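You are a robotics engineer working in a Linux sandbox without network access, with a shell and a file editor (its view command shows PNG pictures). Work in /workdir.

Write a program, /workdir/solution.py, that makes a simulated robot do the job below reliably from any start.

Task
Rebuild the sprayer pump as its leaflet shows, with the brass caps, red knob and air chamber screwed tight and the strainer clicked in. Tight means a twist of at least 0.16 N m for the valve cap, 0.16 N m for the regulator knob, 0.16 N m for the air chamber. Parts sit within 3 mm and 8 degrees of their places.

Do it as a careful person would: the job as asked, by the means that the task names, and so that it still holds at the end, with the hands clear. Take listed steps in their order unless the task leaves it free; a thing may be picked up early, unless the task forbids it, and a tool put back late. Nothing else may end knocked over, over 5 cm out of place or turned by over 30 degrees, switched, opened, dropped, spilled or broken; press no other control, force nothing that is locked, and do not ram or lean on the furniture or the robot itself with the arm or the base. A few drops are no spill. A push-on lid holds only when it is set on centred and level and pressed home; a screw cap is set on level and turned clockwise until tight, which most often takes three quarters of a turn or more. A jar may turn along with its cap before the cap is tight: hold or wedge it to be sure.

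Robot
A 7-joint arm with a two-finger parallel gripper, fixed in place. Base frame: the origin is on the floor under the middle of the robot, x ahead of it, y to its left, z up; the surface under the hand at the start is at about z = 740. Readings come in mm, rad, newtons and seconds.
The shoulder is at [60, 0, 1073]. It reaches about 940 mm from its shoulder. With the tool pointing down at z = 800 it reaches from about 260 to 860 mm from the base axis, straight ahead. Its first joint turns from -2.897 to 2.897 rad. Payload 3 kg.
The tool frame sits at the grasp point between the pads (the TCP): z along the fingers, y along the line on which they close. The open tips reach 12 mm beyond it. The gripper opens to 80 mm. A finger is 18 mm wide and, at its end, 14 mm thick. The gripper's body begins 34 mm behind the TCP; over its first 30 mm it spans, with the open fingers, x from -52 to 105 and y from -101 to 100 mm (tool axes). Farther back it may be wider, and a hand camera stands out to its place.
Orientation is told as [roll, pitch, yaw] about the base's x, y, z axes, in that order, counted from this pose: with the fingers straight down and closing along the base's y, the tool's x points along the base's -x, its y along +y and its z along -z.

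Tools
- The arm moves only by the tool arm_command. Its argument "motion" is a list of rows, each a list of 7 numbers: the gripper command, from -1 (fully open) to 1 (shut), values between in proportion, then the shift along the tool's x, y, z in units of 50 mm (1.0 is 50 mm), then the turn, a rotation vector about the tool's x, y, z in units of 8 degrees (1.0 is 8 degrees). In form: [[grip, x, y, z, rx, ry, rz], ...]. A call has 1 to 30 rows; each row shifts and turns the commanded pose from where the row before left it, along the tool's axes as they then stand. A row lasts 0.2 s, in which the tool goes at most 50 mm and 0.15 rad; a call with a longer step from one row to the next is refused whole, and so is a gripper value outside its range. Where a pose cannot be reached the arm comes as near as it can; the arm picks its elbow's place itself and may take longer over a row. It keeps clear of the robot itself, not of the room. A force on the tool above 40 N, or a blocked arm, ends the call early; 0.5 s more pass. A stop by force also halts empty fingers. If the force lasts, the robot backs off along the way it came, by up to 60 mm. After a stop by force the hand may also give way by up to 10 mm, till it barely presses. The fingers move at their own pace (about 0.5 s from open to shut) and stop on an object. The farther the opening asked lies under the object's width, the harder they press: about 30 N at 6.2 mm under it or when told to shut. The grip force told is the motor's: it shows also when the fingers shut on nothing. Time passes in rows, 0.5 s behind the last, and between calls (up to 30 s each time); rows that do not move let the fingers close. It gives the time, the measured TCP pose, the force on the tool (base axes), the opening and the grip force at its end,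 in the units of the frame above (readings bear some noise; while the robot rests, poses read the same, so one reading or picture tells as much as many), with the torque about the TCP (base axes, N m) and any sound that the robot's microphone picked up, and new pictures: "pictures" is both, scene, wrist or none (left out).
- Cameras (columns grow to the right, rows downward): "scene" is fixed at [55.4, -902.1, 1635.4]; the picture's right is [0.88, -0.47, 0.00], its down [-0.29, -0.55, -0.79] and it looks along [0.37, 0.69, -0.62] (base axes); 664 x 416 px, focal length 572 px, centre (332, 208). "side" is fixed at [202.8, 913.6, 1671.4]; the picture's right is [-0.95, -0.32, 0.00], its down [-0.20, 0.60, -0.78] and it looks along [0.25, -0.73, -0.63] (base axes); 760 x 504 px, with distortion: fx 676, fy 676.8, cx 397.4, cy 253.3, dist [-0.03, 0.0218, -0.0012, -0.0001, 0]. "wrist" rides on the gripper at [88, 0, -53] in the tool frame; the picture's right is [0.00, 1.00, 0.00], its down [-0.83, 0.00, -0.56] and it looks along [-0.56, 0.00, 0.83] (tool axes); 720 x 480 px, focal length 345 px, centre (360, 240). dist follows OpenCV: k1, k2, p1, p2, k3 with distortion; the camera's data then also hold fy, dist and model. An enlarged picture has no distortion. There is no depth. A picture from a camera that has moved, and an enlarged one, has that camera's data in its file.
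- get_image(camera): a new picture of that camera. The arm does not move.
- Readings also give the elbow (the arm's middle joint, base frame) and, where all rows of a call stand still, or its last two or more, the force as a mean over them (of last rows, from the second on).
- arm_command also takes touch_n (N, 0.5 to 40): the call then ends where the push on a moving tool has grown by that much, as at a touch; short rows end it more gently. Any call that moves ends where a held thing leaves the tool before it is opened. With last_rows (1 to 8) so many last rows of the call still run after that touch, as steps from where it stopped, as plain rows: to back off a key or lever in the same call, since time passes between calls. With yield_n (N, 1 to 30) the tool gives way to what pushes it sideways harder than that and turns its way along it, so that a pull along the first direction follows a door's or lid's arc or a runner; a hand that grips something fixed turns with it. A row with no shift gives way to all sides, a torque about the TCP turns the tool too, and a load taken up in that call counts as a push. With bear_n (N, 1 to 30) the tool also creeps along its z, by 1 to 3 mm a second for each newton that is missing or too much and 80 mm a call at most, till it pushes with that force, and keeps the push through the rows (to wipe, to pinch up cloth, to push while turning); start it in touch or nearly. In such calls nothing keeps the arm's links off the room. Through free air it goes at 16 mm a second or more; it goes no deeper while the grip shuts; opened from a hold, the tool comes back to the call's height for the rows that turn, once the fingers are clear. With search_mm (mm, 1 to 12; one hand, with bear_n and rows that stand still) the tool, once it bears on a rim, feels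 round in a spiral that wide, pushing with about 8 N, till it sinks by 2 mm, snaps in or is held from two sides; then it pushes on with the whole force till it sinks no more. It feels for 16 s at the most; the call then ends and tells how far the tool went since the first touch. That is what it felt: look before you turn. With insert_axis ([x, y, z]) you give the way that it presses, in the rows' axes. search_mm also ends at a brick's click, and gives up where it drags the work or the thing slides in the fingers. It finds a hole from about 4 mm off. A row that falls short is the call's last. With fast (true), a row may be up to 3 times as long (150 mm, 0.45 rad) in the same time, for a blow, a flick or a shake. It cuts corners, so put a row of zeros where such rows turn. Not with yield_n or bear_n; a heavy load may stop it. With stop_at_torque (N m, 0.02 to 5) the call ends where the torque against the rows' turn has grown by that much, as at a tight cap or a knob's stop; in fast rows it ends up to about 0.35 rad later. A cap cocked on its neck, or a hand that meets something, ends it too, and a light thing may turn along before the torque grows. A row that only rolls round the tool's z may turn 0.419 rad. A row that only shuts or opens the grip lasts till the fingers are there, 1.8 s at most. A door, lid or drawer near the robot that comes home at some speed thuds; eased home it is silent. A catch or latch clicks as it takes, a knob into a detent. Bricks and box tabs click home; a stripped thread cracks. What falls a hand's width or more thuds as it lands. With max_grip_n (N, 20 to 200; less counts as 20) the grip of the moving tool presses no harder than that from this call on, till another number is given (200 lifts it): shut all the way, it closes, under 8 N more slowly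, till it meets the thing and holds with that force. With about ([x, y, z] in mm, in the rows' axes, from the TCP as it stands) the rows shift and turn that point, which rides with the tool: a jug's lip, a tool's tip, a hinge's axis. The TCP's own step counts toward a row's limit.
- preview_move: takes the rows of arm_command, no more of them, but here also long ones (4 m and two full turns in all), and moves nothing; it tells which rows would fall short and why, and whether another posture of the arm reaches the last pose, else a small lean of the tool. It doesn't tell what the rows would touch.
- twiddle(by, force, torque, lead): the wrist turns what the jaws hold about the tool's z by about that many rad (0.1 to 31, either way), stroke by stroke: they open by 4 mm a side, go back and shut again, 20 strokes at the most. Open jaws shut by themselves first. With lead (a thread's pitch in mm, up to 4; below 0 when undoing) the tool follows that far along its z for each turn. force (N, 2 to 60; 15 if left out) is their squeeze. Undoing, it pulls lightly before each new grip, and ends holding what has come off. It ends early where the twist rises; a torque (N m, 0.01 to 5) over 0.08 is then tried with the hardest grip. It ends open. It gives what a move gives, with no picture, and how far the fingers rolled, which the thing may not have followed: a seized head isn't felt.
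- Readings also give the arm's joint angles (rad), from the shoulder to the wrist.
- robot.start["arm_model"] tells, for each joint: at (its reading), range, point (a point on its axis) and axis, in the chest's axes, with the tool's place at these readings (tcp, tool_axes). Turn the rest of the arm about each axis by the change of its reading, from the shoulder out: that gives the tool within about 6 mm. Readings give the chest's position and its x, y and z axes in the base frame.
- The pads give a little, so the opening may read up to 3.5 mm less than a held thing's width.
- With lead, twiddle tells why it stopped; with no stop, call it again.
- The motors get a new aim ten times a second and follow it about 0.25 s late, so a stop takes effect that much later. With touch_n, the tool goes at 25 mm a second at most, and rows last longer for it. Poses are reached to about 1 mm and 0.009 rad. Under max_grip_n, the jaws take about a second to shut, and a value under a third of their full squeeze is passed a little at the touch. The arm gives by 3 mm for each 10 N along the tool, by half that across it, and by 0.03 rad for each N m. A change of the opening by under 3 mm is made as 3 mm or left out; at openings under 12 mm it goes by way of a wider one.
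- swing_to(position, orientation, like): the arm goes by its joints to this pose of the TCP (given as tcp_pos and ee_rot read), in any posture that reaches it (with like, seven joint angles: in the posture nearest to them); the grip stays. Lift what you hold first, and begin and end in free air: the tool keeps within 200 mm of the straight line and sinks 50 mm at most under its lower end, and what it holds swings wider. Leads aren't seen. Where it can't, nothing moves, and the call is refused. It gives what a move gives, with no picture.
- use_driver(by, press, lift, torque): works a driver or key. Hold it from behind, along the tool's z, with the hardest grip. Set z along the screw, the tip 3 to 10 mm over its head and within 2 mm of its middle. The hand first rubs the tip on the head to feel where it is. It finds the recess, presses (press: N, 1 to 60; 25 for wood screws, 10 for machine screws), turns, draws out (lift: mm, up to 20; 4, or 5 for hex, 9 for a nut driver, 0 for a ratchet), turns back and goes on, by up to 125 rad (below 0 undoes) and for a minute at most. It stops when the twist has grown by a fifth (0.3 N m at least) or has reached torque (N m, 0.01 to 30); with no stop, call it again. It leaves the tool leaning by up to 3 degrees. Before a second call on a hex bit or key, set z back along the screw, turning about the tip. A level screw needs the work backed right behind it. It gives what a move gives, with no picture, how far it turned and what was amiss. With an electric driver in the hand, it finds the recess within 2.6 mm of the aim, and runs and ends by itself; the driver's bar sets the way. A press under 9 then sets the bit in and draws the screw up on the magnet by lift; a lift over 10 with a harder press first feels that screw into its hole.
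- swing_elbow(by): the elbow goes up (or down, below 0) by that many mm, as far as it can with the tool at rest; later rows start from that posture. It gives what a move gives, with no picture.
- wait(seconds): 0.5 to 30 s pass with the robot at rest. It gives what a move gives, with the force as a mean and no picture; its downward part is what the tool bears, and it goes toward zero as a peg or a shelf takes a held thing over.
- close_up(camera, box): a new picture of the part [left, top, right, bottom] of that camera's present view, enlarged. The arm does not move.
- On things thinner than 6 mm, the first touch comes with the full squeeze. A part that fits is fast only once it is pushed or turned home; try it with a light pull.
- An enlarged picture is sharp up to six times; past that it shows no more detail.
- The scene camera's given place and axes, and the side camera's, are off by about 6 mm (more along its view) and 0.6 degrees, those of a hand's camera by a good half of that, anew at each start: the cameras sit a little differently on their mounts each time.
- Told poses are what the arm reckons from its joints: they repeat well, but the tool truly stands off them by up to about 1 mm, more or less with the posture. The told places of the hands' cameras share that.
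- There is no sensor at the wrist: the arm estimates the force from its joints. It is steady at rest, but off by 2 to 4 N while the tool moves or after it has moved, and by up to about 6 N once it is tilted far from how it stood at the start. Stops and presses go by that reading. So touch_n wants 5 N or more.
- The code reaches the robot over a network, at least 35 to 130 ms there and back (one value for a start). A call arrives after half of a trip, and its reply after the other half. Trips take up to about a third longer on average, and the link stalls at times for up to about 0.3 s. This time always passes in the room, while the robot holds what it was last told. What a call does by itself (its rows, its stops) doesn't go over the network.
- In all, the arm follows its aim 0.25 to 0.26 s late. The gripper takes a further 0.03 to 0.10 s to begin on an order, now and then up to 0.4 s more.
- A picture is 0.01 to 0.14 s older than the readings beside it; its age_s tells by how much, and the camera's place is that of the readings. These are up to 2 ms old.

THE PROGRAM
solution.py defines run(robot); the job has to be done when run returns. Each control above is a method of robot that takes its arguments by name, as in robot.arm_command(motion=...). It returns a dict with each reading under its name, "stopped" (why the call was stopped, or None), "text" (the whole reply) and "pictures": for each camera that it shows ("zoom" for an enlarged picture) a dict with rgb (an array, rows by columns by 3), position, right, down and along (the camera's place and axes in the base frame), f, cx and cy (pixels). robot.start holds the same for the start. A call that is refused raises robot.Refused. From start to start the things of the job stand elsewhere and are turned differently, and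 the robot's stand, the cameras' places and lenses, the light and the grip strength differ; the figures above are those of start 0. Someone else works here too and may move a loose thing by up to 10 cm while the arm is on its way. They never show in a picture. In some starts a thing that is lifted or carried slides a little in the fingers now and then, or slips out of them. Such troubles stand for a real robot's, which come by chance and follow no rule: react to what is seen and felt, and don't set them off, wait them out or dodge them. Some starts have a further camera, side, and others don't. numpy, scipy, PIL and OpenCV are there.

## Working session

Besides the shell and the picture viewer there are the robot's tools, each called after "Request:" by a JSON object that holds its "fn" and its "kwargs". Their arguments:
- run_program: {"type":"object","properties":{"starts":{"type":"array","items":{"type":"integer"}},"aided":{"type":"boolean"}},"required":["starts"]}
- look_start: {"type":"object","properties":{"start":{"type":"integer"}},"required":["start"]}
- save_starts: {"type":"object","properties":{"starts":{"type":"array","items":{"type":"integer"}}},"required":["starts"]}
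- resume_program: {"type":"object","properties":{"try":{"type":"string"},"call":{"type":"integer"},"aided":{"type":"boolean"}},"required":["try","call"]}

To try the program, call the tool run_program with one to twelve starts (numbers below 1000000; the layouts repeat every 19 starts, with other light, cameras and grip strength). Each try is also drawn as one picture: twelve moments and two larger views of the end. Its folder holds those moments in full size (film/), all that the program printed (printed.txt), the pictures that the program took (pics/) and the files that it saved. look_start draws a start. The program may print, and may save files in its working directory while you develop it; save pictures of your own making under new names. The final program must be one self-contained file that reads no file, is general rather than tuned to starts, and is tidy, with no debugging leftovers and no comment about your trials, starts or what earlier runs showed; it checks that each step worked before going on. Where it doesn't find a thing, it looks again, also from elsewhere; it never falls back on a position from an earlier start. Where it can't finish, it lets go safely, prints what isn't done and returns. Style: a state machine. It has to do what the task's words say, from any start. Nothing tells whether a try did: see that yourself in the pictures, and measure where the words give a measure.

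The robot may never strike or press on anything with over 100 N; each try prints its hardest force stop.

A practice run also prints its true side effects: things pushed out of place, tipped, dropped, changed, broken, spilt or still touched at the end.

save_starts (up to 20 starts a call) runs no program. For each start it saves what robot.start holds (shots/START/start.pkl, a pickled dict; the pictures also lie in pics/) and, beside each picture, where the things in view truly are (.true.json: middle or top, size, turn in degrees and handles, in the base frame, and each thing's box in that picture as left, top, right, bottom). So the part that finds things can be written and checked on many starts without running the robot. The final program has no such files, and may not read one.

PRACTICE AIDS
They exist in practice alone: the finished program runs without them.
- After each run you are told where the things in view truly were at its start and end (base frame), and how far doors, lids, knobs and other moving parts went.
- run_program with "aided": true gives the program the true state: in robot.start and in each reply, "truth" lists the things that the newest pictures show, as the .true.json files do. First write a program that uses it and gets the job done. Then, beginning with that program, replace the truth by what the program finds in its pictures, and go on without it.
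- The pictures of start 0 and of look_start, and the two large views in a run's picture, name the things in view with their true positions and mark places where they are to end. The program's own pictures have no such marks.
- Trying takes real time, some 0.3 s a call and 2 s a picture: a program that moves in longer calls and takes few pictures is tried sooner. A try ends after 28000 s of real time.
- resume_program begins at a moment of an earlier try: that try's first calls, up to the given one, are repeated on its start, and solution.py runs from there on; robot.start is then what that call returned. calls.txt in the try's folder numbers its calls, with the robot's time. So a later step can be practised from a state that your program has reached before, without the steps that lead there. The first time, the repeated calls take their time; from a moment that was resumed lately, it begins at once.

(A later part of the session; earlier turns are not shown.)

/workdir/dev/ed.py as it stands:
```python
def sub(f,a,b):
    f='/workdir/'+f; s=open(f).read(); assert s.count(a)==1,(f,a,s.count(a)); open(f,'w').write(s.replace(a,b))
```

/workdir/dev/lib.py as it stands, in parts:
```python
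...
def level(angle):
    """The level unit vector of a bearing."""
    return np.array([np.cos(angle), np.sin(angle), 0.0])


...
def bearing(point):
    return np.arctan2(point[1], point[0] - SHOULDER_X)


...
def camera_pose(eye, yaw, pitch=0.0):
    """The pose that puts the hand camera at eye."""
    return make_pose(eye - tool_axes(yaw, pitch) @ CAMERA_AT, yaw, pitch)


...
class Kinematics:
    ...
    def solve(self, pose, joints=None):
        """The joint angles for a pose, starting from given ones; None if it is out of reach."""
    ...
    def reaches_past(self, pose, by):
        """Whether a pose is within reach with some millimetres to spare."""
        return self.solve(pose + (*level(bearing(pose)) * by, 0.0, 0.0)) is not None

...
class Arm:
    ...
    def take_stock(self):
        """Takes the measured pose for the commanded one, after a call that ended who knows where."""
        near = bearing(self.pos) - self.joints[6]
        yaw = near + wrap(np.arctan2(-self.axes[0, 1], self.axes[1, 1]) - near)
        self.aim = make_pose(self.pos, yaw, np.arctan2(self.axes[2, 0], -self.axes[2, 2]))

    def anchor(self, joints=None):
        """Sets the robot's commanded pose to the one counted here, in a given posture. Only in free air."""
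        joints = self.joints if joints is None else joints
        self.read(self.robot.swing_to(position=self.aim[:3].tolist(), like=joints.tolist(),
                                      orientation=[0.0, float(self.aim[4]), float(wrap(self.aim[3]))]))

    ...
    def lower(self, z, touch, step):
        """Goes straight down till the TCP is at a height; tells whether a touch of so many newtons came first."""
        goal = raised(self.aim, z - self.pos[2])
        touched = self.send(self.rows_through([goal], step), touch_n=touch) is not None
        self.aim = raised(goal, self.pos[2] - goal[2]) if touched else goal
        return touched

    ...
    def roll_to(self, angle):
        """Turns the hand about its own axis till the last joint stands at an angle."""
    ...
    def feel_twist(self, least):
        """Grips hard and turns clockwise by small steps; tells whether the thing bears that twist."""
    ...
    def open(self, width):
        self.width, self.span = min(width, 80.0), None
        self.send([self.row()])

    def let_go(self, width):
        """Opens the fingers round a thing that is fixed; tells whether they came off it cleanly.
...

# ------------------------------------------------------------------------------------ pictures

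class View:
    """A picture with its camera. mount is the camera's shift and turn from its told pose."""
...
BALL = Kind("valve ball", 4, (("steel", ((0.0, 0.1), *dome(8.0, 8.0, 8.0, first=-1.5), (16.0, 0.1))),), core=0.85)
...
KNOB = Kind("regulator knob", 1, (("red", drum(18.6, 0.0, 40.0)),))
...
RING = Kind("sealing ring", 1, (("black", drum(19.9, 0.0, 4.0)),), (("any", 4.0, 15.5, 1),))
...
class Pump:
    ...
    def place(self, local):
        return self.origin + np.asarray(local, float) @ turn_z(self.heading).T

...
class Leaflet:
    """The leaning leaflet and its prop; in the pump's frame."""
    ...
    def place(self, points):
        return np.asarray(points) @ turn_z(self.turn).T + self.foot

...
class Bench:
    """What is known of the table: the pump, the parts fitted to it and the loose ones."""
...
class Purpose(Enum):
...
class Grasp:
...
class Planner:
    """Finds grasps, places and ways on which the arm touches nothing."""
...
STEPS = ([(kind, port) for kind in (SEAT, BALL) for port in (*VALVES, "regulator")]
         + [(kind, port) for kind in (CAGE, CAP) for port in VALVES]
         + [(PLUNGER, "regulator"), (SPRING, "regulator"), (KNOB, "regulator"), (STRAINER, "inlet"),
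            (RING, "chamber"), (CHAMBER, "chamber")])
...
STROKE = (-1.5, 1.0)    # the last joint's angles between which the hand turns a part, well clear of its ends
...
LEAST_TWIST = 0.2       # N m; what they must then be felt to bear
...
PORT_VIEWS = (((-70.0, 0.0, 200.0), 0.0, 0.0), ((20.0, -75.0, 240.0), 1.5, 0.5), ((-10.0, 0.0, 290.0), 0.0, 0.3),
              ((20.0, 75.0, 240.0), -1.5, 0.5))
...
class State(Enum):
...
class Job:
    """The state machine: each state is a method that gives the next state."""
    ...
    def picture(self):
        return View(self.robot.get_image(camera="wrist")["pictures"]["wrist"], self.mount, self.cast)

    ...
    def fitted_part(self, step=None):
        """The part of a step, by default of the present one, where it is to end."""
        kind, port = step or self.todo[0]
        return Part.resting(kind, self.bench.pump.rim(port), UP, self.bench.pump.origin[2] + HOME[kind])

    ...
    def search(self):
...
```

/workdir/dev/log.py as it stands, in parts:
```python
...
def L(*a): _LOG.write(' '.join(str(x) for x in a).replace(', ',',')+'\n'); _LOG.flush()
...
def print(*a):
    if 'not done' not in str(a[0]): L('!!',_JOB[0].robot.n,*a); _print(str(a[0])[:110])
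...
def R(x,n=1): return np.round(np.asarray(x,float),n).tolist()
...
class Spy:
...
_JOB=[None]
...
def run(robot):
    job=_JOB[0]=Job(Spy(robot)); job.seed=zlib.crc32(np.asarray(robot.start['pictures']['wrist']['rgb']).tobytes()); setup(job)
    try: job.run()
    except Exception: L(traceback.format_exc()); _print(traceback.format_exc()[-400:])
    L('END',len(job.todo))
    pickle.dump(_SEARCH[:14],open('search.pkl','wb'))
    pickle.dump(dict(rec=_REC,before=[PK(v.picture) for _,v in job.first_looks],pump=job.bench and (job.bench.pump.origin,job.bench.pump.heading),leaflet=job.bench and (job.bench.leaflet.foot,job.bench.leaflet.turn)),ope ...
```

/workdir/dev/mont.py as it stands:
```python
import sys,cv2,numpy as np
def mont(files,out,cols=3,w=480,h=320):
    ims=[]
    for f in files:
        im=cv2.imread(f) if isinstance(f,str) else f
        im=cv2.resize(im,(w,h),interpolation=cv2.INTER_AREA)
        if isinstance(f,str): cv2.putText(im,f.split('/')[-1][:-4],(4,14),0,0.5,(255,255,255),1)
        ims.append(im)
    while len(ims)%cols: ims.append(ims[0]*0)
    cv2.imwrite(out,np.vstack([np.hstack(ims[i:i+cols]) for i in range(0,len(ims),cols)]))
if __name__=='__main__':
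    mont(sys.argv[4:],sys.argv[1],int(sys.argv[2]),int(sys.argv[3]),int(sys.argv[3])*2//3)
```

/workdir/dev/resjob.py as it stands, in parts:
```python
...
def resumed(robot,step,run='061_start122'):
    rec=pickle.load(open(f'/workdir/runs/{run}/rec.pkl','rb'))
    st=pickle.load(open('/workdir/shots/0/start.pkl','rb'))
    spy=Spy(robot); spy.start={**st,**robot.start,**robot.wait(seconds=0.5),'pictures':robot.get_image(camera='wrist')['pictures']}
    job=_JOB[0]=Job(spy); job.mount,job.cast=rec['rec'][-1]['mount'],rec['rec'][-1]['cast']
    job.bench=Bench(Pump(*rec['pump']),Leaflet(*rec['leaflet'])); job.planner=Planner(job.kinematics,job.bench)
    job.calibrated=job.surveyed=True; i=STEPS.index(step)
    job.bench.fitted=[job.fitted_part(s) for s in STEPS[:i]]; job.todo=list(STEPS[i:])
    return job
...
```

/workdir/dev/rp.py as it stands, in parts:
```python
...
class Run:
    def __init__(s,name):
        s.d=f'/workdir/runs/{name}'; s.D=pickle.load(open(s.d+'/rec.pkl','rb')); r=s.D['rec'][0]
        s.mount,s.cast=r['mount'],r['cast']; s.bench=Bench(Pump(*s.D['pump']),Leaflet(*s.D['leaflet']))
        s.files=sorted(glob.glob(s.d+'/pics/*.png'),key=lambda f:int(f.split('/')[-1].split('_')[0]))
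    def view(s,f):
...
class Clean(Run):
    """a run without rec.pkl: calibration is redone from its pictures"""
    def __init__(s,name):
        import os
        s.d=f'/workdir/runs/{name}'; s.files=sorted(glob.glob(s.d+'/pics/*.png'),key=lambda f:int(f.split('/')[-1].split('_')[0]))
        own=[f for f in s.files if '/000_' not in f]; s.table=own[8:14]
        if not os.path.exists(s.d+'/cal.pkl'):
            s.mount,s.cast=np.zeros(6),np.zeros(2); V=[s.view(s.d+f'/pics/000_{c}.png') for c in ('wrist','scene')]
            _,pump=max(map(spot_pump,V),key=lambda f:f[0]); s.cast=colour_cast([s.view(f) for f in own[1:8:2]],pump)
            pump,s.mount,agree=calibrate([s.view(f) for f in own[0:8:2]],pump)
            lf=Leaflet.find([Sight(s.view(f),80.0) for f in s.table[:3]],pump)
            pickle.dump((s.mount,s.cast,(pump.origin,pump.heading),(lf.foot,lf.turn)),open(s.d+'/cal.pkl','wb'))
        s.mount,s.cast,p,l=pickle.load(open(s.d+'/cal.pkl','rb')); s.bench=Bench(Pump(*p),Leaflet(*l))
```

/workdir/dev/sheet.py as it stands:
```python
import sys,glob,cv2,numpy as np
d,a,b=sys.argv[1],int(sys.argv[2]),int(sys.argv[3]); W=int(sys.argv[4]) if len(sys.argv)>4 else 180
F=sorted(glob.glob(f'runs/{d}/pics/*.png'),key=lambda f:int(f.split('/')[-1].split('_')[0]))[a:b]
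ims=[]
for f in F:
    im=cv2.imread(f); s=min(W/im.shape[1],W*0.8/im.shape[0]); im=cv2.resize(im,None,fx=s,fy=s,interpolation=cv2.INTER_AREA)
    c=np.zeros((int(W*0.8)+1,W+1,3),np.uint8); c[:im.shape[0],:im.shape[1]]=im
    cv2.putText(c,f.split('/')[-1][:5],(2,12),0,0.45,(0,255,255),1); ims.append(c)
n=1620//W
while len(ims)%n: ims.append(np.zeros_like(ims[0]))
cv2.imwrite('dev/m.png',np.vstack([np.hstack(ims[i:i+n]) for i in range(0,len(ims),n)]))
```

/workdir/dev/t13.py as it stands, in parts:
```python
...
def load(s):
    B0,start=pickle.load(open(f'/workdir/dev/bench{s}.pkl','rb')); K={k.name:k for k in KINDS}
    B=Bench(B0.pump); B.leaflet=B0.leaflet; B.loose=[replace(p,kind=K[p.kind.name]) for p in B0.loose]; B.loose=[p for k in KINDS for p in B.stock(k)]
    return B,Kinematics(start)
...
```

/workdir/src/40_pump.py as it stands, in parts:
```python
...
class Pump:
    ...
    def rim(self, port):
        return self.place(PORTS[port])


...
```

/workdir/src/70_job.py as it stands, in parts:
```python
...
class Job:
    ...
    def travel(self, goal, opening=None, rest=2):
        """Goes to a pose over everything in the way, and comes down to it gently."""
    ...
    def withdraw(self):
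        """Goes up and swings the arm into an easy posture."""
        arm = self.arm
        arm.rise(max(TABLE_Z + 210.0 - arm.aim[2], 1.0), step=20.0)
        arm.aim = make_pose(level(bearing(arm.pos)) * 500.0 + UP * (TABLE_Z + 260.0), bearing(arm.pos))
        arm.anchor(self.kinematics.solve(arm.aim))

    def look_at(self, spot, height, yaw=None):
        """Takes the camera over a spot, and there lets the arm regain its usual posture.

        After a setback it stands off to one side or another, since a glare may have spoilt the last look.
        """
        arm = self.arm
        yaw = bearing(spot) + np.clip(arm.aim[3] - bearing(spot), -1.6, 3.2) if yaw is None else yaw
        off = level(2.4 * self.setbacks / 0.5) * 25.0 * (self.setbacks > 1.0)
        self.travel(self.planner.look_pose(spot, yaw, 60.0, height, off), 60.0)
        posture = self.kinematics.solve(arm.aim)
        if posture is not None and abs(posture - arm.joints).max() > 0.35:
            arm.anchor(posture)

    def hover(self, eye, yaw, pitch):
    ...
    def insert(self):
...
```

```bash
cd /workdir; sed -n 832,850p runs/072_start141/calls.txt | awk '{printf "%s:%s:%s ", $1,$2,substr($4,1,5)}'; cat build.sh; cat > dev/resclean.py <<'E'

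# resume helper: a Job as it stood in a clean run (cal.pkl from dev/rp.py Clean)
import glob, json
def resumed(robot,step,run):
    d=f'/workdir/runs/{run}'; mount,cast,p,l=pickle.load(open(d+'/cal.pkl','rb'))
    st=pickle.load(open('/workdir/shots/0/start.pkl','rb'))
    spy=Spy(robot); spy.start={**st,**robot.start,**robot.wait(seconds=0.5),'pictures':robot.get_image(camera='wrist')['pictures']}
    job=_JOB[0]=Job(spy); job.mount,job.cast=mount,cast
    job.bench=Bench(Pump(*p),Leaflet(*l)); job.planner=Planner(job.kinematics,job.bench); pump=job.bench.pump
    job.calibrated=job.surveyed=True; i=STEPS.index(step)
    job.bench.fitted=[job.fitted_part(s) for s in STEPS[:i]]; job.todo=list(STEPS[i:])
    own=[f for f in sorted(glob.glob(d+'/pics/*.png'),key=lambda f:int(f.split('/')[-1].split('_')[0])) if '/000_' not in f]
    for f,(eye,yaw,pitch) in zip(own[1:8:2],PORT_VIEWS):
        j={k:np.array(v) if isinstance(v,list) else v for k,v in json.load(open(f[:-4]+'.json')).items()}; j['rgb']=cv2.imread(f)[...,::-1]
        pose=camera_pose(pump.place(eye),pump.heading+yaw,pitch)
        for _ in range(20):
            if job.kinematics.reaches_past(pose,15.0): break
            pose[:3]-=10.0*level(bearing(pose))
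        job.first_looks.append((pose,View(j,mount,cast)))
    return job
def go(job,state,until=lambda s:False):
    while state is not State.END and not until(state):
        L('>',state.name)
        try: state=getattr(job,state.name.lower())()
        except Exception as t:
            print(f'{state.name}: {t}'); 
            if not isinstance(t,Trouble): L(traceback.format_exc()[-600:])
            job.arm.take_stock(); job.setbacks+=1; state=State.END if state is State.LEAVE else State.RECOVER
        if job.setbacks>PATIENCE and state not in (State.LEAVE,State.END): state=State.LEAVE
    pickle.dump(_SEARCH[:14],open('search.pkl','wb'))
E
cat > dev/res6.py <<'E'
PATIENCE=3
def run(robot):
    job=resumed(robot,(RING,'chamber'),'072_start141'); job.part=job.fitted_part(); job.bench.upset.add(RING); job.setbacks=1
    go(job,State.SEARCH,lambda s:s in (State.SURVEY,State.CHOOSE))
E
./build.sh dev/log.py dev/resclean.py dev/res6.py; tail -3 solution.py
```

```text
832:1540.3:arm_c 833:1541.1:arm_c 834:1543.2:arm_c 835:1544.0:arm_c 836:1545.2:arm_c 837:1546.7:arm_c 838:1547.5:swing 839:1548.5:arm_c 840:1550.6:arm_c 841:1550.7:get_i 842:1554.5:arm_c 843:1554.6:get_i 844:1555.4:arm_c 845:1559.2:arm_c 846:1559.3:get_i 847:1562.7:arm_c 848:1564.0:arm_c 849:1564.1:get_i 850:1581.8:arm_c #!/bin/bash
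# with snippets: dev build; without: the clean program (notes stripped)
cd /workdir; cat src/*.py > dev/lib.py
if [ $# -gt 0 ]; then cat dev/lib.py "$@" > solution.py; else python - <<'PY'
import re
s=open('dev/lib.py').read()
s=s.replace('\n    def note(self, *what):\n        pass\n','')
s=re.sub(r'(?m)^ +self\.note\(.*\)\n','',s)
open('solution.py','w').write(s)
PY
fi
def run(robot):
    job=resumed(robot,(RING,'chamber'),'072_start141'); job.part=job.fitted_part(); job.bench.upset.add(RING); job.setbacks=1
    go(job,State.SEARCH,lambda s:s in (State.SURVEY,State.CHOOSE))
```

```bash
cd /workdir && sed -n 785,833p runs/072_start141/calls.txt | awk '{printf "%s:%s:%s ", $1,$2,substr($4,1,5)}'
```

```text
785:1451.1:get_i 786:1451.5:close 787:1458.6:arm_c 788:1460.1:arm_c 789:1462.1:arm_c 790:1462.1:close 791:1463.2:arm_c 792:1464.2:arm_c 793:1465.1:arm_c 794:1466.1:arm_c 795:1467.1:arm_c 796:1468.0:arm_c 797:1470.0:arm_c 798:1471.0:arm_c 799:1471.7:arm_c 800:1472.9:arm_c 801:1473.8:arm_c 802:1474.9:arm_c 803:1477.2:arm_c 804:1478.2:arm_c 805:1479.2:arm_c 806:1480.7:swing 807:1481.9:arm_c 808:1483.6:arm_c 809:1483.7:close 810:1486.9:arm_c 811:1487.0:close 812:1490.3:arm_c 813:1490.3:close 814:1491.3:arm_c 815:1493.3:arm_c 816:1493.3:get_i 817:1498.0:arm_c 818:1499.1:arm_c 819:1499.2:get_i 820:1503.0:arm_c 821:1503.1:get_i 822:1503.9:arm_c 823:1507.7:arm_c 824:1507.7:get_i 825:1511.2:arm_c 826:1512.5:arm_c 827:1512.6:get_i 828:1529.7:arm_c 829:1531.3:arm_c 830:1537.8:arm_c 831:1539.2:arm_c 832:1540.3:arm_c 833:1541.1:arm_c 
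```

Request:
{"fn": "resume_program", "kwargs": {"try": "072_start141", "call": 816, "aided": true}}

```text
start 141: the program ran to its end; ended at 1558 s after 31 calls; force stops 0; side effects: none; picture: runs/073_start141/film.png
truly, at the start (base frame, mm): valve seat middle [575.0, 302.0, 744.0], turned 104.0 degrees; valve ball middle [511.0, -45.0, 748.0], turned 85.0 degrees; valve seat middle [696.0, 333.0, 744.0], turned -82.0 degrees; valve ball middle [539.0, 23.0, 748.0], turned 8.0 degrees; valve seat middle [543.0, 85.0, 744.0], turned 33.0 degrees; valve ball middle [712.0, 228.0, 748.0], turned 95.0 degrees; valve seat middle [505.0, 315.0, 744.0], turned -68.0 degrees; valve ball middle [538.0, 130.0, 748.0], turned 11.0 degrees; valve cage middle [590.0, 181.0, 751.0], turned -85.0 degrees; valve cage middle [401.0, 241.0, 751.0], turned 20.0 degrees; valve cage middle [738.0, 151.0, 751.0], turned 20.0 degrees; regulator plunger middle [504.0, 215.0, 754.0], turned -74.0 degrees; regulator spring middle [874.0, 210.0, 751.0], turned -172.0 degrees; sealing ring middle [680.0, -235.0, 757.0], turned -90.0 degrees; valve cap middle [776.0, 81.0, 751.0], turned 49.0 degrees; valve cap middle [606.0, -289.0, 751.0], turned -112.0 degrees
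truly, at the end (base frame, mm): valve seat middle [630.0, 4.0, 766.0], turned 109.0 degrees; valve ball middle [630.0, -60.0, 776.0], turned 97.0 degrees; valve seat middle [630.0, -60.0, 766.0], turned -83.0 degrees; valve ball middle [630.0, 4.0, 776.0], turned 1.0 degrees; valve seat middle [698.0, 12.0, 766.0], turned 31.0 degrees; valve ball middle [630.0, -124.0, 776.0], turned -153.0 degrees; valve seat middle [630.0, -124.0, 766.0], turned -55.0 degrees; valve ball middle [698.0, 12.0, 776.0], turned 33.0 degrees; valve cage middle [630.0, 4.0, 782.0], turned -93.0 degrees; valve cage middle [630.0, -124.0, 782.0], turned 12.0 degrees; valve cage middle [630.0, -60.0, 782.0], turned 11.0 degrees; regulator plunger middle [698.0, 13.0, 798.0], turned -79.0 degrees; regulator spring middle [697.0, 13.0, 805.0], turned 163.0 degrees; sealing ring middle [530.0, -66.0, 742.0], turned -77.0 degrees; valve cap middle [630.0, 4.0, 786.0], turned 44.0 degrees; valve cap middle [630.0, -60.0, 786.0], turned -120.0 degrees
```

```bash
cd /workdir && cut -c1-220 runs/073_start141/log.txt; sed -n 9,20p runs/073_start141/trace.txt | cut -c1-150; ls runs/073_start141
```

```text
> SEARCH
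1513s #11 ring search (1468,[4,20,26]) truth[([3,21,30],20)]
1513s #11 ring ringfit [2.8,20.6,29.5] tilt 22
1513s #11 ring plan at[-0.0,5.0,46.0] y-0.0 p-0.2 w4 o17
> RESCUE
1538s #17 ring landed -1.3 depth -4.1 z785.1 o16.9 F[-1.0,2.0,0.0]
1543s #20 ring seized z805.3 o5.9 F[-1.0,1.0,0.0]
> PUT_DOWN
1547s #23 ring near p-0.2 
1552s #26 ring down o5.9 fit[0.5,0.6] 0.62 sh0.69 co0.69 truth([0.5,0.7,-0.9],20)
13 1528.1 arm_command ['touch_n'] [662.9,-54.6,831.1] [0.005,-0.197,-0.004] o16.9 g0.0 F[-0.1,0.7,1.4] T[-0.11,0.15,-0.07] j[-0.16,0.49,0.06,2.15,-0.0
14 1534.7 arm_command ['touch_n'] [662.9,-53.8,788.6] [0.005,-0.197,-0.004] o16.9 g0.0 F[-0.1,2.0,1.0] T[-0.19,0.15,-0.04] j[-0.15,0.59,0.06,2.12,-0.0
15 1536.1 arm_command ['touch_n'] [662.6,-54.0,784.3] [0.005,-0.197,-0.004] o16.9 g0.0 F[-1.9,2.2,3.8] T[-0.21,0.08,-0.13] j[-0.15,0.6,0.05,2.12,-0.02
16 1537.0 arm_command [] [662.6,-54.0,784.3] [0.005,-0.197,-0.004] o16.9 g0.1 F[-1.9,2.3,3.7] T[-0.22,0.1,-0.15] j[-0.15,0.6,0.05,2.12,-0.02,0.22,-0.0
17 1537.8 arm_command [] [662.6,-53.8,785.1] [0.005,-0.196,-0.003] o16.9 g0.1 F[-0.9,2.1,0.1] T[-0.18,0.05,-0.16] j[-0.15,0.6,0.05,2.12,-0.02,0.23,-0.
18 1539.8 arm_command ['max_grip_n'] [662.5,-53.8,785.1] [0.005,-0.196,-0.003] o6.1 g16.7 F[-0.7,2.0,0.1] T[-0.17,0.08,-0.16] j[-0.15,0.6,0.06,2.12,-0
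19 1541.0 arm_command ['max_grip_n'] [662.5,-53.8,785.0] [0.005,-0.196,-0.003] o5.9 g26.9 F[-0.8,2.1,0.2] T[-0.18,0.07,-0.16] j[-0.15,0.6,0.06,2.12,-0
20 1543.0 arm_command ['touch_n'] [662.7,-53.9,805.3] [0.005,-0.196,-0.003] o5.9 g26.7 F[-0.7,1.0,0.5] T[-0.1,0.02,-0.15] j[-0.15,0.55,0.06,2.14,-0.02
21 1544.1 arm_command [] [661.9,-54.1,834.0] [0.005,-0.196,-0.003] o5.9 g27.1 F[-1.0,0.6,-0.1] T[0.01,-0.03,-0.16] j[-0.16,0.48,0.06,2.15,-0.02,0.32,-
22 1546.6 arm_command [] [524.1,-80.1,855.1] [0.005,-0.204,-0.061] o5.9 g27.2 F[-1.5,1.2,0.2] T[-0.11,0.03,-0.16] j[-0.28,0.16,0.11,2.62,0.07,0.15,-0.
24 1548.3 arm_command [] [524.2,-80.1,855.1] [0.005,-0.204,-0.061] o5.9 g26.5 F[-1.5,1.0,0.2] T[-0.1,0.02,-0.15] j[-0.28,0.16,0.11,2.62,0.07,0.15,-0.1
25 1552.1 arm_command ['touch_n'] [524.5,-80.0,784.7] [0.005,-0.204,-0.061] o5.9 g27.0 F[0.3,2.5,2.3] T[-0.16,0.26,-0.04] j[-0.26,0.39,0.08,2.58,0.05,
calls.txt
film
film.png
log.txt
pics
printed.txt
search.pkl
solution.py
trace.txt
```

```bash
cd /workdir && cat > dev/res7.py <<'E'
def run(robot):
    job=resumed(robot,(BALL,'valve 1'),'072_start138'); arm=job.arm
    L('at',R(arm.aim,2),R(arm.joints,2),'want',job.kinematics.solve(arm.aim))
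    for name,f in (('posture',lambda:arm.anchor(job.kinematics.solve(arm.aim))),('plain',arm.anchor),('posture',lambda:arm.anchor(job.kinematics.solve(arm.aim))),('withdraw',job.withdraw)):
        try: f(); L(name,'ok',R(arm.pos),R(arm.joints,2))
        except Exception as e: L(name,'FAILED',type(e).__name__,e); arm.take_stock()
E
./build.sh dev/log.py dev/resclean.py dev/res7.py; grep -n "swing" runs/072_start138/calls.txt | tail -3; cat runs/072_start138/printed.txt | head -20 | cut -c1-100; awk 'NR>380{printf "%s:%s:%s ", $1,$2,substr($4,1,5)}' runs/072_start138/calls.txt
```

```text
293:293 467.2 s swing_to
334:334 541.6 s swing_to
393:393 642.6 s swing_to
examine: it found no way there; nothing moved
recover: it found no way there; nothing moved
recover: it found no way there; nothing moved
recover: it found no way there; nothing moved
recover: it found no way there; nothing moved
recover: it found no way there; nothing moved
recover: it found no way there; nothing moved
recover: it found no way there; nothing moved
recover: it found no way there; nothing moved
choose: no valve ball is in sight
the valve ball is not at its port
choose: no valve ball is in sight
the valve ball is not at its port
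the valve ball is not where it was
not done: the valve ball at the valve 1 port
not done: the valve ball at the valve 2 port
not done: the valve ball at the valve 3 port
not done: the valve ball at the regulator port
not done: the valve cage at the valve 1 port
not done: the valve cage at the valve 2 port
381:623.4:get_i 382:626.9:arm_c 383:627.0:get_i 384:628.4:arm_c 385:632.1:arm_c 386:632.2:get_i 387:635.8:arm_c 388:635.9:get_i 389:639.6:arm_c 390:639.7:get_i 391:640.7:arm_c 392:641.5:arm_c 393:642.6:swing 394:645.6:arm_c 395:646.7:arm_c 396:646.8:close 397:650.1:arm_c 398:650.1:close 399:653.4:arm_c 400:653.4:close 401:658.1:arm_c 402:659.3:arm_c 403:659.3:get_i 404:663.1:arm_c 405:663.2:get_i 406:664.0:arm_c 407:667.7:arm_c 408:667.8:get_i 409:671.2:arm_c 410:672.5:arm_c 411:672.6:get_i 412:674.8:arm_c 413:678.5:arm_c 414:678.5:get_i 415:682.4:arm_c 416:682.4:get_i 417:686.2:arm_c 418:686.2:get_i 419:687.6:arm_c 420:690.3:arm_c 421:690.4:get_i 422:694.4:arm_c 423:694.5:get_i 424:698.7:arm_c 425:698.7:get_i 426:702.6:arm_c 427:704.1:arm_c 428:704.2:get_i 429:707.3:arm_c 430:707.3:get_i 431:710.6:arm_c 432:710.6:get_i 433:713.9:arm_c 434:713.9:get_i 435:717.1:arm_c 436:717.2:get_i 437:720.5:arm_c 438:720.6:get_i 439:724.1:arm_c 440:724.1:get_i 441:727.6:arm_c 442:727.7:get_i 443:729.4:arm_c 444:733.1:arm_c 445:733.1:get_i 446:736.9:arm_c 447:736.9:get_i 448:740.6:arm_c 449:740.6:get_i 450:748.4:arm_c 451:751.3:arm_c 452:751.4:get_i 453:751.7:close 454:752.9:arm_c 455:754.0:arm_c 
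```

```bash
cd /workdir && awk 'NR>170&&NR<300{printf "%s:%s:%s ", $1,$2,substr($4,1,1)}' runs/072_start138/calls.txt
```

```text
171:259.6:a 172:259.7:c 173:260.9:a 174:261.9:a 175:262.8:a 176:263.8:a 177:264.7:a 178:265.6:a 179:267.4:a 180:268.3:a 181:269.1:a 182:269.8:a 183:270.8:a 184:272.3:a 185:274.2:a 186:274.3:c 187:281.5:a 188:284.4:a 189:286.3:s 190:286.3:g 191:286.7:c 192:293.9:a 193:297.0:a 194:297.1:g 195:300.8:a 196:300.8:g 197:304.6:a 198:304.6:g 199:305.9:a 200:308.6:a 201:308.6:g 202:312.7:a 203:312.7:g 204:316.7:a 205:316.7:g 206:320.5:a 207:322.0:a 208:322.0:g 209:325.0:a 210:325.1:g 211:328.3:a 212:328.3:g 213:331.4:a 214:331.4:g 215:334.7:a 216:334.7:g 217:338.0:a 218:338.0:g 219:341.5:a 220:341.5:g 221:344.8:a 222:344.8:g 223:346.1:a 224:349.9:a 225:349.9:g 226:353.6:a 227:353.6:g 228:357.2:a 229:357.3:g 230:364.1:a 231:365.2:a 232:366.4:s 233:366.5:g 234:366.9:c 235:368.1:a 236:374.7:a 237:374.7:g 238:378.4:a 239:378.5:g 240:382.3:a 241:382.3:g 242:383.6:a 243:386.4:a 244:386.4:g 245:390.6:a 246:390.6:g 247:394.7:a 248:394.7:g 249:398.6:a 250:400.2:a 251:400.2:g 252:403.3:a 253:403.4:g 254:406.7:a 255:406.7:g 256:409.9:a 257:409.9:g 258:413.2:a 259:413.3:g 260:416.6:a 261:416.6:g 262:420.3:a 263:420.3:g 264:423.6:a 265:423.6:g 266:425.0:a 267:428.8:a 268:428.8:g 269:432.5:a 270:432.5:g 271:436.2:a 272:436.2:g 273:443.9:a 274:446.6:a 275:447.6:a 276:448.8:a 277:449.6:a 278:450.3:a 279:451.1:a 280:451.8:a 281:452.6:a 282:453.4:a 283:454.1:a 284:454.9:a 285:455.7:a 286:456.4:a 287:457.2:a 288:457.9:a 289:458.7:a 290:459.6:a 291:460.4:a 292:461.1:a 293:467.2:s 294:474.0:a 295:476.9:a 296:477.0:g 297:480.7:a 298:480.8:g 299:484.9:a 
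```

Request:
{"fn": "resume_program", "kwargs": {"try": "072_start138", "call": 274}}

```text
start 138: the program ran to its end; ended at 455 s after 7 calls; force stops 0; side effects: none; picture: runs/074_start138/film.png
truly, at the start (base frame, mm): valve seat middle [780.0, -282.0, 744.0], turned -59.0 degrees; valve ball middle [763.0, 67.0, 748.0], turned 72.0 degrees; valve seat middle [723.0, 21.0, 744.0], turned 82.0 degrees; valve ball middle [606.0, 179.0, 748.0], turned 167.0 degrees; valve seat middle [568.0, -332.0, 744.0], turned 83.0 degrees; valve ball middle [779.0, -102.0, 748.0], turned -4.0 degrees; valve seat middle [539.0, -108.0, 744.0], turned -130.0 degrees; valve ball middle [735.0, -360.0, 748.0], turned -168.0 degrees; valve cage middle [803.0, 179.0, 751.0], turned -177.0 degrees; valve cage middle [793.0, -230.0, 751.0], turned 64.0 degrees; valve cage middle [863.0, 76.0, 751.0], turned 132.0 degrees; regulator plunger middle [785.0, -161.0, 754.0], turned 134.0 degrees; regulator spring middle [931.0, 146.0, 751.0], turned 134.0 degrees; sealing ring middle [680.0, -385.0, 757.0], turned -90.0 degrees; valve cap middle [455.0, -397.0, 751.0], turned -150.0 degrees; valve cap middle [477.0, -230.0, 751.0], turned 87.0 degrees
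truly, at the end (base frame, mm): valve seat middle [630.0, -210.0, 766.0], turned -59.0 degrees; valve ball middle [763.0, 67.0, 748.0], turned 72.0 degrees; valve seat middle [630.0, -146.0, 766.0], turned 76.0 degrees; valve ball middle [606.0, 179.0, 748.0], turned 167.0 degrees; valve seat middle [698.0, -138.0, 766.0], turned 83.0 degrees; valve ball middle [779.0, -102.0, 748.0], turned -4.0 degrees; valve seat middle [630.0, -274.0, 766.0], turned -132.0 degrees; valve ball middle [735.0, -360.0, 748.0], turned -168.0 degrees; valve cage middle [803.0, 179.0, 751.0], turned -177.0 degrees; valve cage middle [793.0, -230.0, 751.0], turned 64.0 degrees; valve cage middle [863.0, 76.0, 751.0], turned 132.0 degrees; regulator plunger middle [785.0, -161.0, 754.0], turned 134.0 degrees; regulator spring middle [931.0, 146.0, 751.0], turned 134.0 degrees; sealing ring middle [680.0, -385.0, 757.0], turned -90.0 degrees; valve cap middle [455.0, -397.0, 751.0], turned -150.0 degrees; valve cap middle [477.0, -230.0, 751.0], turned 87.0 degrees
```

```bash
cd /workdir && cut -c1-250 runs/074_start138/log.txt
```

```text
at [818.7,65.9,834.3,3.23,0.6] [2.47,-1.13,-2.25,1.57,-1.61,0.49,-2.21] want [ 8.64041359e-02  8.24058381e-01  6.50745988e-04  1.72041456e+00
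  1.45325979e-03  1.54224361e-04 -3.14404156e+00]
posture FAILED Refused it found no way there; nothing moved
plain ok [818.7,65.9,834.3] [2.47,-1.13,-2.25,1.57,-1.61,0.49,-2.21]
posture FAILED Refused it found no way there; nothing moved
withdraw ok [497.8,42.4,1000.4] [0.12,-0.23,-0.02,2.52,-0.0,0.85,0.01]
```

```bash
cd /workdir && python - <<'E'
import glob,re,numpy as np
D=[]
for f in glob.glob('runs/*/trace.txt'):
    last=None
    for l in open(f):
        m=re.search(r'j\[(.*)\]',l)
        if not m: continue
        j=np.array(m.group(1).split(','),float)
        if 'swing_to' in l and last is not None:
            d=abs(j-last).max()
            if d>0.3: D.append((d,f.split('/')[1],l.split()[0],l.split()[4],last.round(1).tolist()))
        last=j
print(len(glob.glob('runs/*/trace.txt')),len(D),np.histogram([d[0] for d in D],[0.3,0.5,0.7,1,1.3,1.6,2,3,7]))
for d in sorted(D)[-14:]: print(round(d[0],1),*d[1:])
E
```

```text
176 1189 (array([417, 439, 223,  84,   5,  19,   2,   0]), array([0.3, 0.5, 0.7, 1. , 1.3, 1.6, 2. , 3. , 7. ]))
1.8 015_start6 170 [595.9,358.0,836.9] [0.3, 0.6, 0.1, 1.9, -1.8, -0.0, -1.6]
1.8 040_start77 1053 [496.4,-58.0,999.7] [0.0, -0.4, -0.2, 2.9, 0.7, 0.6, -1.8]
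1.8 061_start117 874 [640.4,-220.2,843.4] [-0.6, 0.6, 0.1, 2.0, -2.0, -0.0, -1.4]
1.9 071_start125 364 [693.5,-2.8,838.3] [-0.3, 0.6, 0.1, 1.9, -1.9, -0.0, -1.4]
1.9 048_start97 203 [639.8,-221.0,843.3] [-0.6, 0.6, 0.1, 2.0, -2.0, -0.0, -1.3]
1.9 041_start99 484 [500.2,10.5,1000.3] [1.5, 0.9, -1.4, 2.6, -0.1, -0.3, -1.9]
1.9 035_start75 568 [496.7,59.0,1000.1] [0.4, 0.0, -0.2, 2.5, -1.9, 0.6, -0.7]
1.9 041_start96 773 [498.5,-37.5,1000.3] [0.5, -0.1, -0.5, 2.6, -1.9, 0.6, -0.7]
1.9 043_start96 402 [498.5,-37.3,1000.0] [0.7, -0.1, -0.7, 2.6, -1.9, 0.6, -0.7]
1.9 035_start75 490 [500.0,12.8,1000.0] [0.3, -0.1, -0.2, 2.6, -1.9, 0.6, -0.7]
2.0 030_start33 671 [491.6,-90.2,1000.0] [-0.8, -0.4, 0.5, 2.8, 1.0, 0.8, -2.0]
2.0 035_start71 1076 [491.6,-88.6,1000.0] [-0.8, -0.4, 0.6, 2.8, 1.0, 0.8, -2.0]
2.1 039_start63 57 [402.1,297.6,1000.4] [2.0, 0.9, -1.3, 2.4, -0.1, -0.2, -2.0]
2.4 074_start138 3 [497.8,42.4,1000.4] [2.4, -1.0, -2.1, 1.6, -1.4, 0.6, -2.4]
```

```bash
cd /workdir && python - <<'E'
import sys; sys.path.insert(0,'dev')
from ed import sub
sub('src/70_job.py','''        posture = self.kinematics.solve(arm.aim)
        if posture is not None and abs(posture - arm.joints).max() > 0.35:
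            arm.anchor(posture)
''','''        posture = self.kinematics.solve(arm.aim)
        if posture is not None and abs(posture - arm.joints).max() > 0.35:
            self.regain_posture()
''')
sub('src/70_job.py','''    def look_at(self, spot, height, yaw=None):''','''    def regain_posture(self):
        """Swings the arm into its usual posture; by way of an easy one, if it finds no way on the spot."""
        pose = self.arm.aim.copy()
        try:
            self.arm.anchor(self.kinematics.solve(pose))
        except self.robot.Refused:
            self.withdraw()
            self.travel(pose)

    def look_at(self, spot, height, yaw=None):''')
sub('src/70_job.py','''        arm.anchor(self.kinematics.solve(arm.aim))
        if self.at_port:''','''        self.regain_posture()
        if self.at_port:''')
E
awk 'NR>835&&NR<1040{printf "%s:%s:%s ", $1,$2,substr($4,1,2)}' runs/072_start147/calls.txt
```

```text
836:1529.2:ar 837:1530.2:ar 838:1531.1:ar 839:1532.3:ar 840:1533.3:ar 841:1534.4:ar 842:1537.8:ar 843:1539.0:ar 844:1540.0:ar 845:1541.0:ar 846:1542.0:ar 847:1543.0:ar 848:1544.0:ar 849:1548.8:ar 850:1549.8:ar 851:1550.6:ar 852:1564.7:tw 853:1565.9:ar 854:1567.8:ar 855:1568.8:ar 856:1569.8:ar 857:1570.9:ar 858:1572.5:ar 859:1573.5:ar 860:1574.5:ar 861:1575.9:ar 862:1577.7:sw 863:1579.1:ar 864:1584.4:ar 865:1585.4:ar 866:1586.4:ar 867:1587.2:sw 868:1588.1:ar 869:1591.7:ar 870:1591.7:ge 871:1595.6:ar 872:1595.7:ge 873:1596.5:ar 874:1600.3:ar 875:1600.4:ge 876:1603.9:ar 877:1605.3:ar 878:1605.3:ge 879:1615.8:ar 880:1619.6:ar 881:1619.7:ge 882:1623.3:ar 883:1623.4:ge 884:1627.4:ar 885:1627.5:ge 886:1628.5:ar 887:1631.5:ar 888:1631.6:ge 889:1635.6:ar 890:1635.7:ge 891:1639.9:ar 892:1641.7:ar 893:1641.7:ge 894:1642.0:cl 895:1642.9:ar 896:1646.9:ar 897:1647.0:ge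 898:1650.9:ar 899:1650.9:ge 900:1651.8:ar 901:1655.6:ar 902:1655.7:ge 903:1659.1:ar 904:1660.5:ar 905:1660.6:ge 906:1671.0:ar 907:1675.0:ar 908:1675.1:ge 909:1678.7:ar 910:1678.8:ge 911:1682.7:ar 912:1682.8:ge 913:1683.8:ar 914:1686.8:ar 915:1686.9:ge 916:1690.8:ar 917:1690.9:ge 918:1694.6:ar 919:1694.7:ge 920:1698.3:ar 921:1699.9:ar 922:1700.0:ge 923:1702.7:ar 924:1702.8:ge 925:1705.9:ar 926:1705.9:ge 927:1709.0:ar 928:1709.1:ge 929:1712.3:ar 930:1712.4:ge 931:1715.7:ar 932:1715.8:ge 933:1719.4:ar 934:1719.5:ge 935:1722.7:ar 936:1722.7:ge 937:1723.8:ar 938:1727.6:ar 939:1727.6:ge 940:1731.3:ar 941:1731.4:ge 942:1735.1:ar 943:1735.1:ge 944:1736.2:ar 945:1737.0:ar 946:1738.8:sw 947:1742.0:ar 948:1743.4:ar 949:1745.2:ar 950:1749.4:ar 951:1750.3:ar 952:1751.3:ar 953:1752.1:sw 954:1753.9:ar 955:1755.3:ar 956:1757.1:ar 957:1758.1:ar 958:1767.1:tw 959:1768.1:ar 960:1769.1:ar 961:1770.2:ar 962:1771.0:sw 963:1774.0:ar 964:1774.1:ge 965:1775.7:ar 966:1779.5:ar 967:1783.0:ar 968:1784.0:ar 969:1785.4:ar 970:1787.1:ar 971:1789.5:ar 972:1791.5:sw 973:1791.6:ge 974:1798.6:ar 975:1800.4:ar 976:1800.5:ge 977:1800.8:cl 978:1803.5:ar 979:1804.9:ar 980:1805.0:cl 981:1806.9:ar 982:1807.9:ar 983:1808.9:ar 984:1810.6:ar 985:1811.6:ar 986:1812.7:ar 987:1815.5:ar 988:1816.9:ar 989:1817.9:ar 990:1818.9:ar 991:1819.9:ar 992:1820.9:ar 993:1821.9:ar 994:1826.5:ar 995:1827.5:ar 996:1828.3:ar 997:1834.9:tw 998:1835.9:ar 999:1838.5:ar 1000:1846.0:tw 1001:1847.0:ar 1002:1849.4:ar 1003:1856.9:tw 1004:1857.9:ar 1005:1860.3:ar 1006:1868.1:tw 1007:1868.9:ar 1008:1871.3:ar 1009:1878.9:tw 1010:1879.9:ar 1011:1882.3:ar 1012:1889.8:tw 1013:1890.6:ar 1014:1893.0:ar 1015:1900.5:tw 1016:1901.5:ar 1017:1903.9:ar 1018:1911.4:tw 1019:1912.4:ar 1020:1914.8:ar 1021:1922.4:tw 1022:1923.4:ar 1023:1925.8:ar 1024:1933.3:tw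 1025:1934.3:ar 1026:1936.7:ar 1027:1944.3:tw 1028:1945.3:ar 1029:1947.7:ar 1030:1962.5:tw 1031:1963.8:ar 1032:1965.0:ar 1033:1966.3:ar 1034:1967.9:ar 1035:1968.7:sw 1036:1970.1:ar 1037:1973.7:ar 1038:1974.7:ar 1039:1975.7:ar 
```

```bash
cd /workdir && timeout 300 python - <<'E'
import sys; sys.path.insert(0,'dev')
from rp import *
import os; os.remove('runs/072_start147/cal.pkl'); r=Clean('072_start147'); print(r.bench.pump.rim('regulator'))
E
cat > dev/res8.py <<'E'
PATIENCE=3
def run(robot):
    L(robot.start['text'][:600])
    job=resumed(robot,(KNOB,'regulator'),'072_start147'); arm=job.arm; job.part=job.fitted_part(); job.at_port=True
    job.grasp=Grasp(Purpose.FIT,arm.aim,37.0,0,49)
    L('tight',arm.feel_twist(LEAST_TWIST)); job.picture(); L('letgo',arm.let_go(46.0)); job.picture()
    try: arm.roll_to(STROKE[0])
    except Trouble as t: L(t)
    job.picture()
E
./build.sh dev/log.py dev/resclean.py dev/res8.py
```

```text
[698.54377713 113.284813   796.75063994]
```

Request:
{"fn": "resume_program", "kwargs": {"try": "072_start147", "call": 852}}

```text
start 147: the program crashed; ended at 1580 s after 13 calls; force stops 2, the hardest at 41 N; side effects: pump knob is still touched; picture: runs/075_start147/film.png
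truly, at the start (base frame, mm): valve seat middle [702.0, 326.0, 744.0], turned 23.0 degrees; valve ball middle [752.0, 413.0, 748.0], turned -99.0 degrees; valve seat middle [511.0, 199.0, 744.0], turned 79.0 degrees; valve ball middle [579.0, 96.0, 748.0], turned -35.0 degrees; valve seat middle [846.0, 317.0, 744.0], turned 66.0 degrees; valve ball middle [507.0, 379.0, 748.0], turned -69.0 degrees; valve seat middle [474.0, 440.0, 744.0], turned 154.0 degrees; valve ball middle [786.0, -14.0, 748.0], turned -166.0 degrees; valve cage middle [756.0, 309.0, 751.0], turned -124.0 degrees; valve cage middle [805.0, 349.0, 751.0], turned -93.0 degrees; valve cage middle [557.0, 172.0, 751.0], turned 179.0 degrees; regulator plunger middle [514.0, 10.0, 754.0], turned -58.0 degrees; regulator spring middle [754.0, 99.0, 751.0], turned 86.0 degrees; sealing ring middle [680.0, -135.0, 757.0], turned -90.0 degrees; valve cap middle [744.0, 190.0, 751.0], turned -175.0 degrees; valve cap middle [624.0, -286.0, 751.0], turned -57.0 degrees
truly, at the end (base frame, mm): valve seat middle [630.0, 40.0, 766.0], turned -39.0 degrees; valve ball middle [698.0, 112.0, 776.0], turned 132.0 degrees; valve seat middle [630.0, 105.0, 766.0], turned 77.0 degrees; valve ball middle [630.0, -23.0, 776.0], turned -37.0 degrees; valve seat middle [698.0, 112.0, 766.0], turned 49.0 degrees; valve ball middle [630.0, 105.0, 776.0], turned -86.0 degrees; valve seat middle [630.0, -23.0, 766.0], turned 143.0 degrees; valve ball middle [630.0, 40.0, 776.0], turned 172.0 degrees; valve cage middle [630.0, 40.0, 782.0], turned -124.0 degrees; valve cage middle [630.0, -24.0, 782.0], turned -110.0 degrees; valve cage middle [630.0, 105.0, 782.0], turned -180.0 degrees; regulator plunger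 middle [698.0, 113.0, 798.0], turned -63.0 degrees; regulator spring middle [698.0, 114.0, 805.0], turned 87.0 degrees; sealing ring middle [680.0, -135.0, 757.0], turned -90.0 degrees; valve cap middle [630.0, 104.0, 786.0], turned -178.0 degrees; valve cap middle [630.0, -24.0, 786.0], turned -64.0 degrees
Traceback (most recent call last):
  File "solution.py", line 2588, in run
    L('tight',arm.feel_twist(LEAST_TWIST)); job.picture(); L('letgo',arm.let_go(46.0)); job.picture()
                                                                     ~~~~~~~~~~^^^^^^
  File "solution.py", line 332, in let_go
    self.follow(*(aim + (*away, turn, 0.0) for turn in (0.0, -0.1, -0.2)), rest=1)
    ~~~~~~~~~~~^^^^^^^^^^^^^^^^^^^^^^^^^^^^^^^^^^^^^^^^^^^^^^^^^^^^^^^^^^^^^^^^^^^
  File "solution.py", line 246, in follow
    raise Trouble(stopped)
<run_path>.Trouble: stopped in row 4: the force on the tool passed its limit at 41 N (the readings are from after the stop); the commanded pose is now the measured one
```

```bash
cd /workdir && cut -c1-400 runs/075_start147/log.txt; cut -c1-170 runs/075_start147/trace.txt; python dev/sheet.py 075_start147 -4 99 400
```

```text
time_s: 1564.7
tcp_pos: [704.4,116.9,817.4]
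ee_rot: [0.007,-0.002,-1.11]
wrist_force: [22.4,5.2,-6.8]
mean force: [22.01,4.95,-6.63]
ft_torque: [-0.25,-0.08,0.01]
opening: 53.3
gripper_force: 0.1
joint angles: [0.681,0.763,-0.552,1.773,0.555,0.757,0.955]
elbow: [296.1,135.9,1253.0]
chest position: [0.7,0.2,1073.0]
chest axes: [[1.0,0.0,-0.0007],[0.0,1.0,-0.0001],[0.0007,0.0001,1.0]]
stops so far: 1,the hardest at 40 N
fingers rolled: 1.71
strokes: 2
tight False
  #11 arm_command stopped in row 4: the force on the tool passed its limit at 41 N (the readings are from after the stop); the c {}
1 1567.8 arm_command [] [697.6,113.5,817.2] [-0.009,0.0,-1.113] o37.7 g24.6 F[-1.8,-2.7,1.4] T[-0.19,0.12,-0.04] j[0.69,0.75,-0.56,1.79,0.55,0.76,0.96]
2 1569.0 arm_command [] [697.5,113.5,817.2] [-0.007,0.0,-1.115] o37.7 g24.8 F[-2.3,-1.8,1.6] T[-0.22,0.2,-0.07] j[0.69,0.75,-0.56,1.79,0.55,0.76,0.96]
3 1570.2 arm_command [] [697.5,113.5,817.2] [-0.007,0.0,-1.129] o37.7 g24.8 F[0.4,-2.8,0.6] T[-0.31,0.29,-0.06] j[0.69,0.75,-0.56,1.79,0.55,0.76,0.97]
4 1571.4 arm_command [] [697.6,113.6,817.2] [-0.007,0.0,-1.142] o37.7 g24.9 F[-2.0,-2.0,1.6] T[-0.35,0.21,-0.12] j[0.69,0.76,-0.56,1.79,0.55,0.76,0.98]
5 1572.6 arm_command [] [697.6,113.6,817.2] [-0.005,0.0,-1.152] o37.7 g25.1 F[0.5,-3.9,0.4] T[-0.24,0.26,-0.1] j[0.69,0.76,-0.56,1.79,0.56,0.76,0.99]
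6 1573.8 arm_command [] [697.6,113.6,817.2] [-0.005,0.0,-1.164] o37.7 g24.8 F[-0.1,-3.4,1.1] T[-0.28,0.2,-0.12] j[0.69,0.76,-0.56,1.79,0.56,0.76,1.0]
7 1575.0 arm_command [] [697.6,113.6,817.2] [-0.005,0.0,-1.168] o37.7 g25.0 F[0.0,-3.6,0.3] T[-0.24,0.36,-0.1] j[0.69,0.76,-0.56,1.79,0.56,0.76,1.0]
9 1576.5 arm_command [] [700.1,114.6,817.0] [-0.004,0.0,-1.168] o43.7 g0.1 F[10.1,1.9,-3.2] T[-0.24,-0.02,-0.05] j[0.69,0.76,-0.56,1.78,0.56,0.77,1.0]
10 1578.3 arm_command [] [704.7,116.5,817.0] [-0.003,0.0,-1.166] o53.3 g0.1 F[12.0,4.0,-3.6] T[-0.27,0.03,-0.02] j[0.69,0.77,-0.56,1.76,0.56,0.78,1.01]
11 1579.8 arm_command [] [702.6,114.5,817.2] [0.003,0.0,-1.36] o47.4 g0.1 F[2.9,1.4,-6.5] T[-0.06,-0.18,-0.09] j[0.71,0.78,-0.59,1.78,0.59,0.77,1.18]
```

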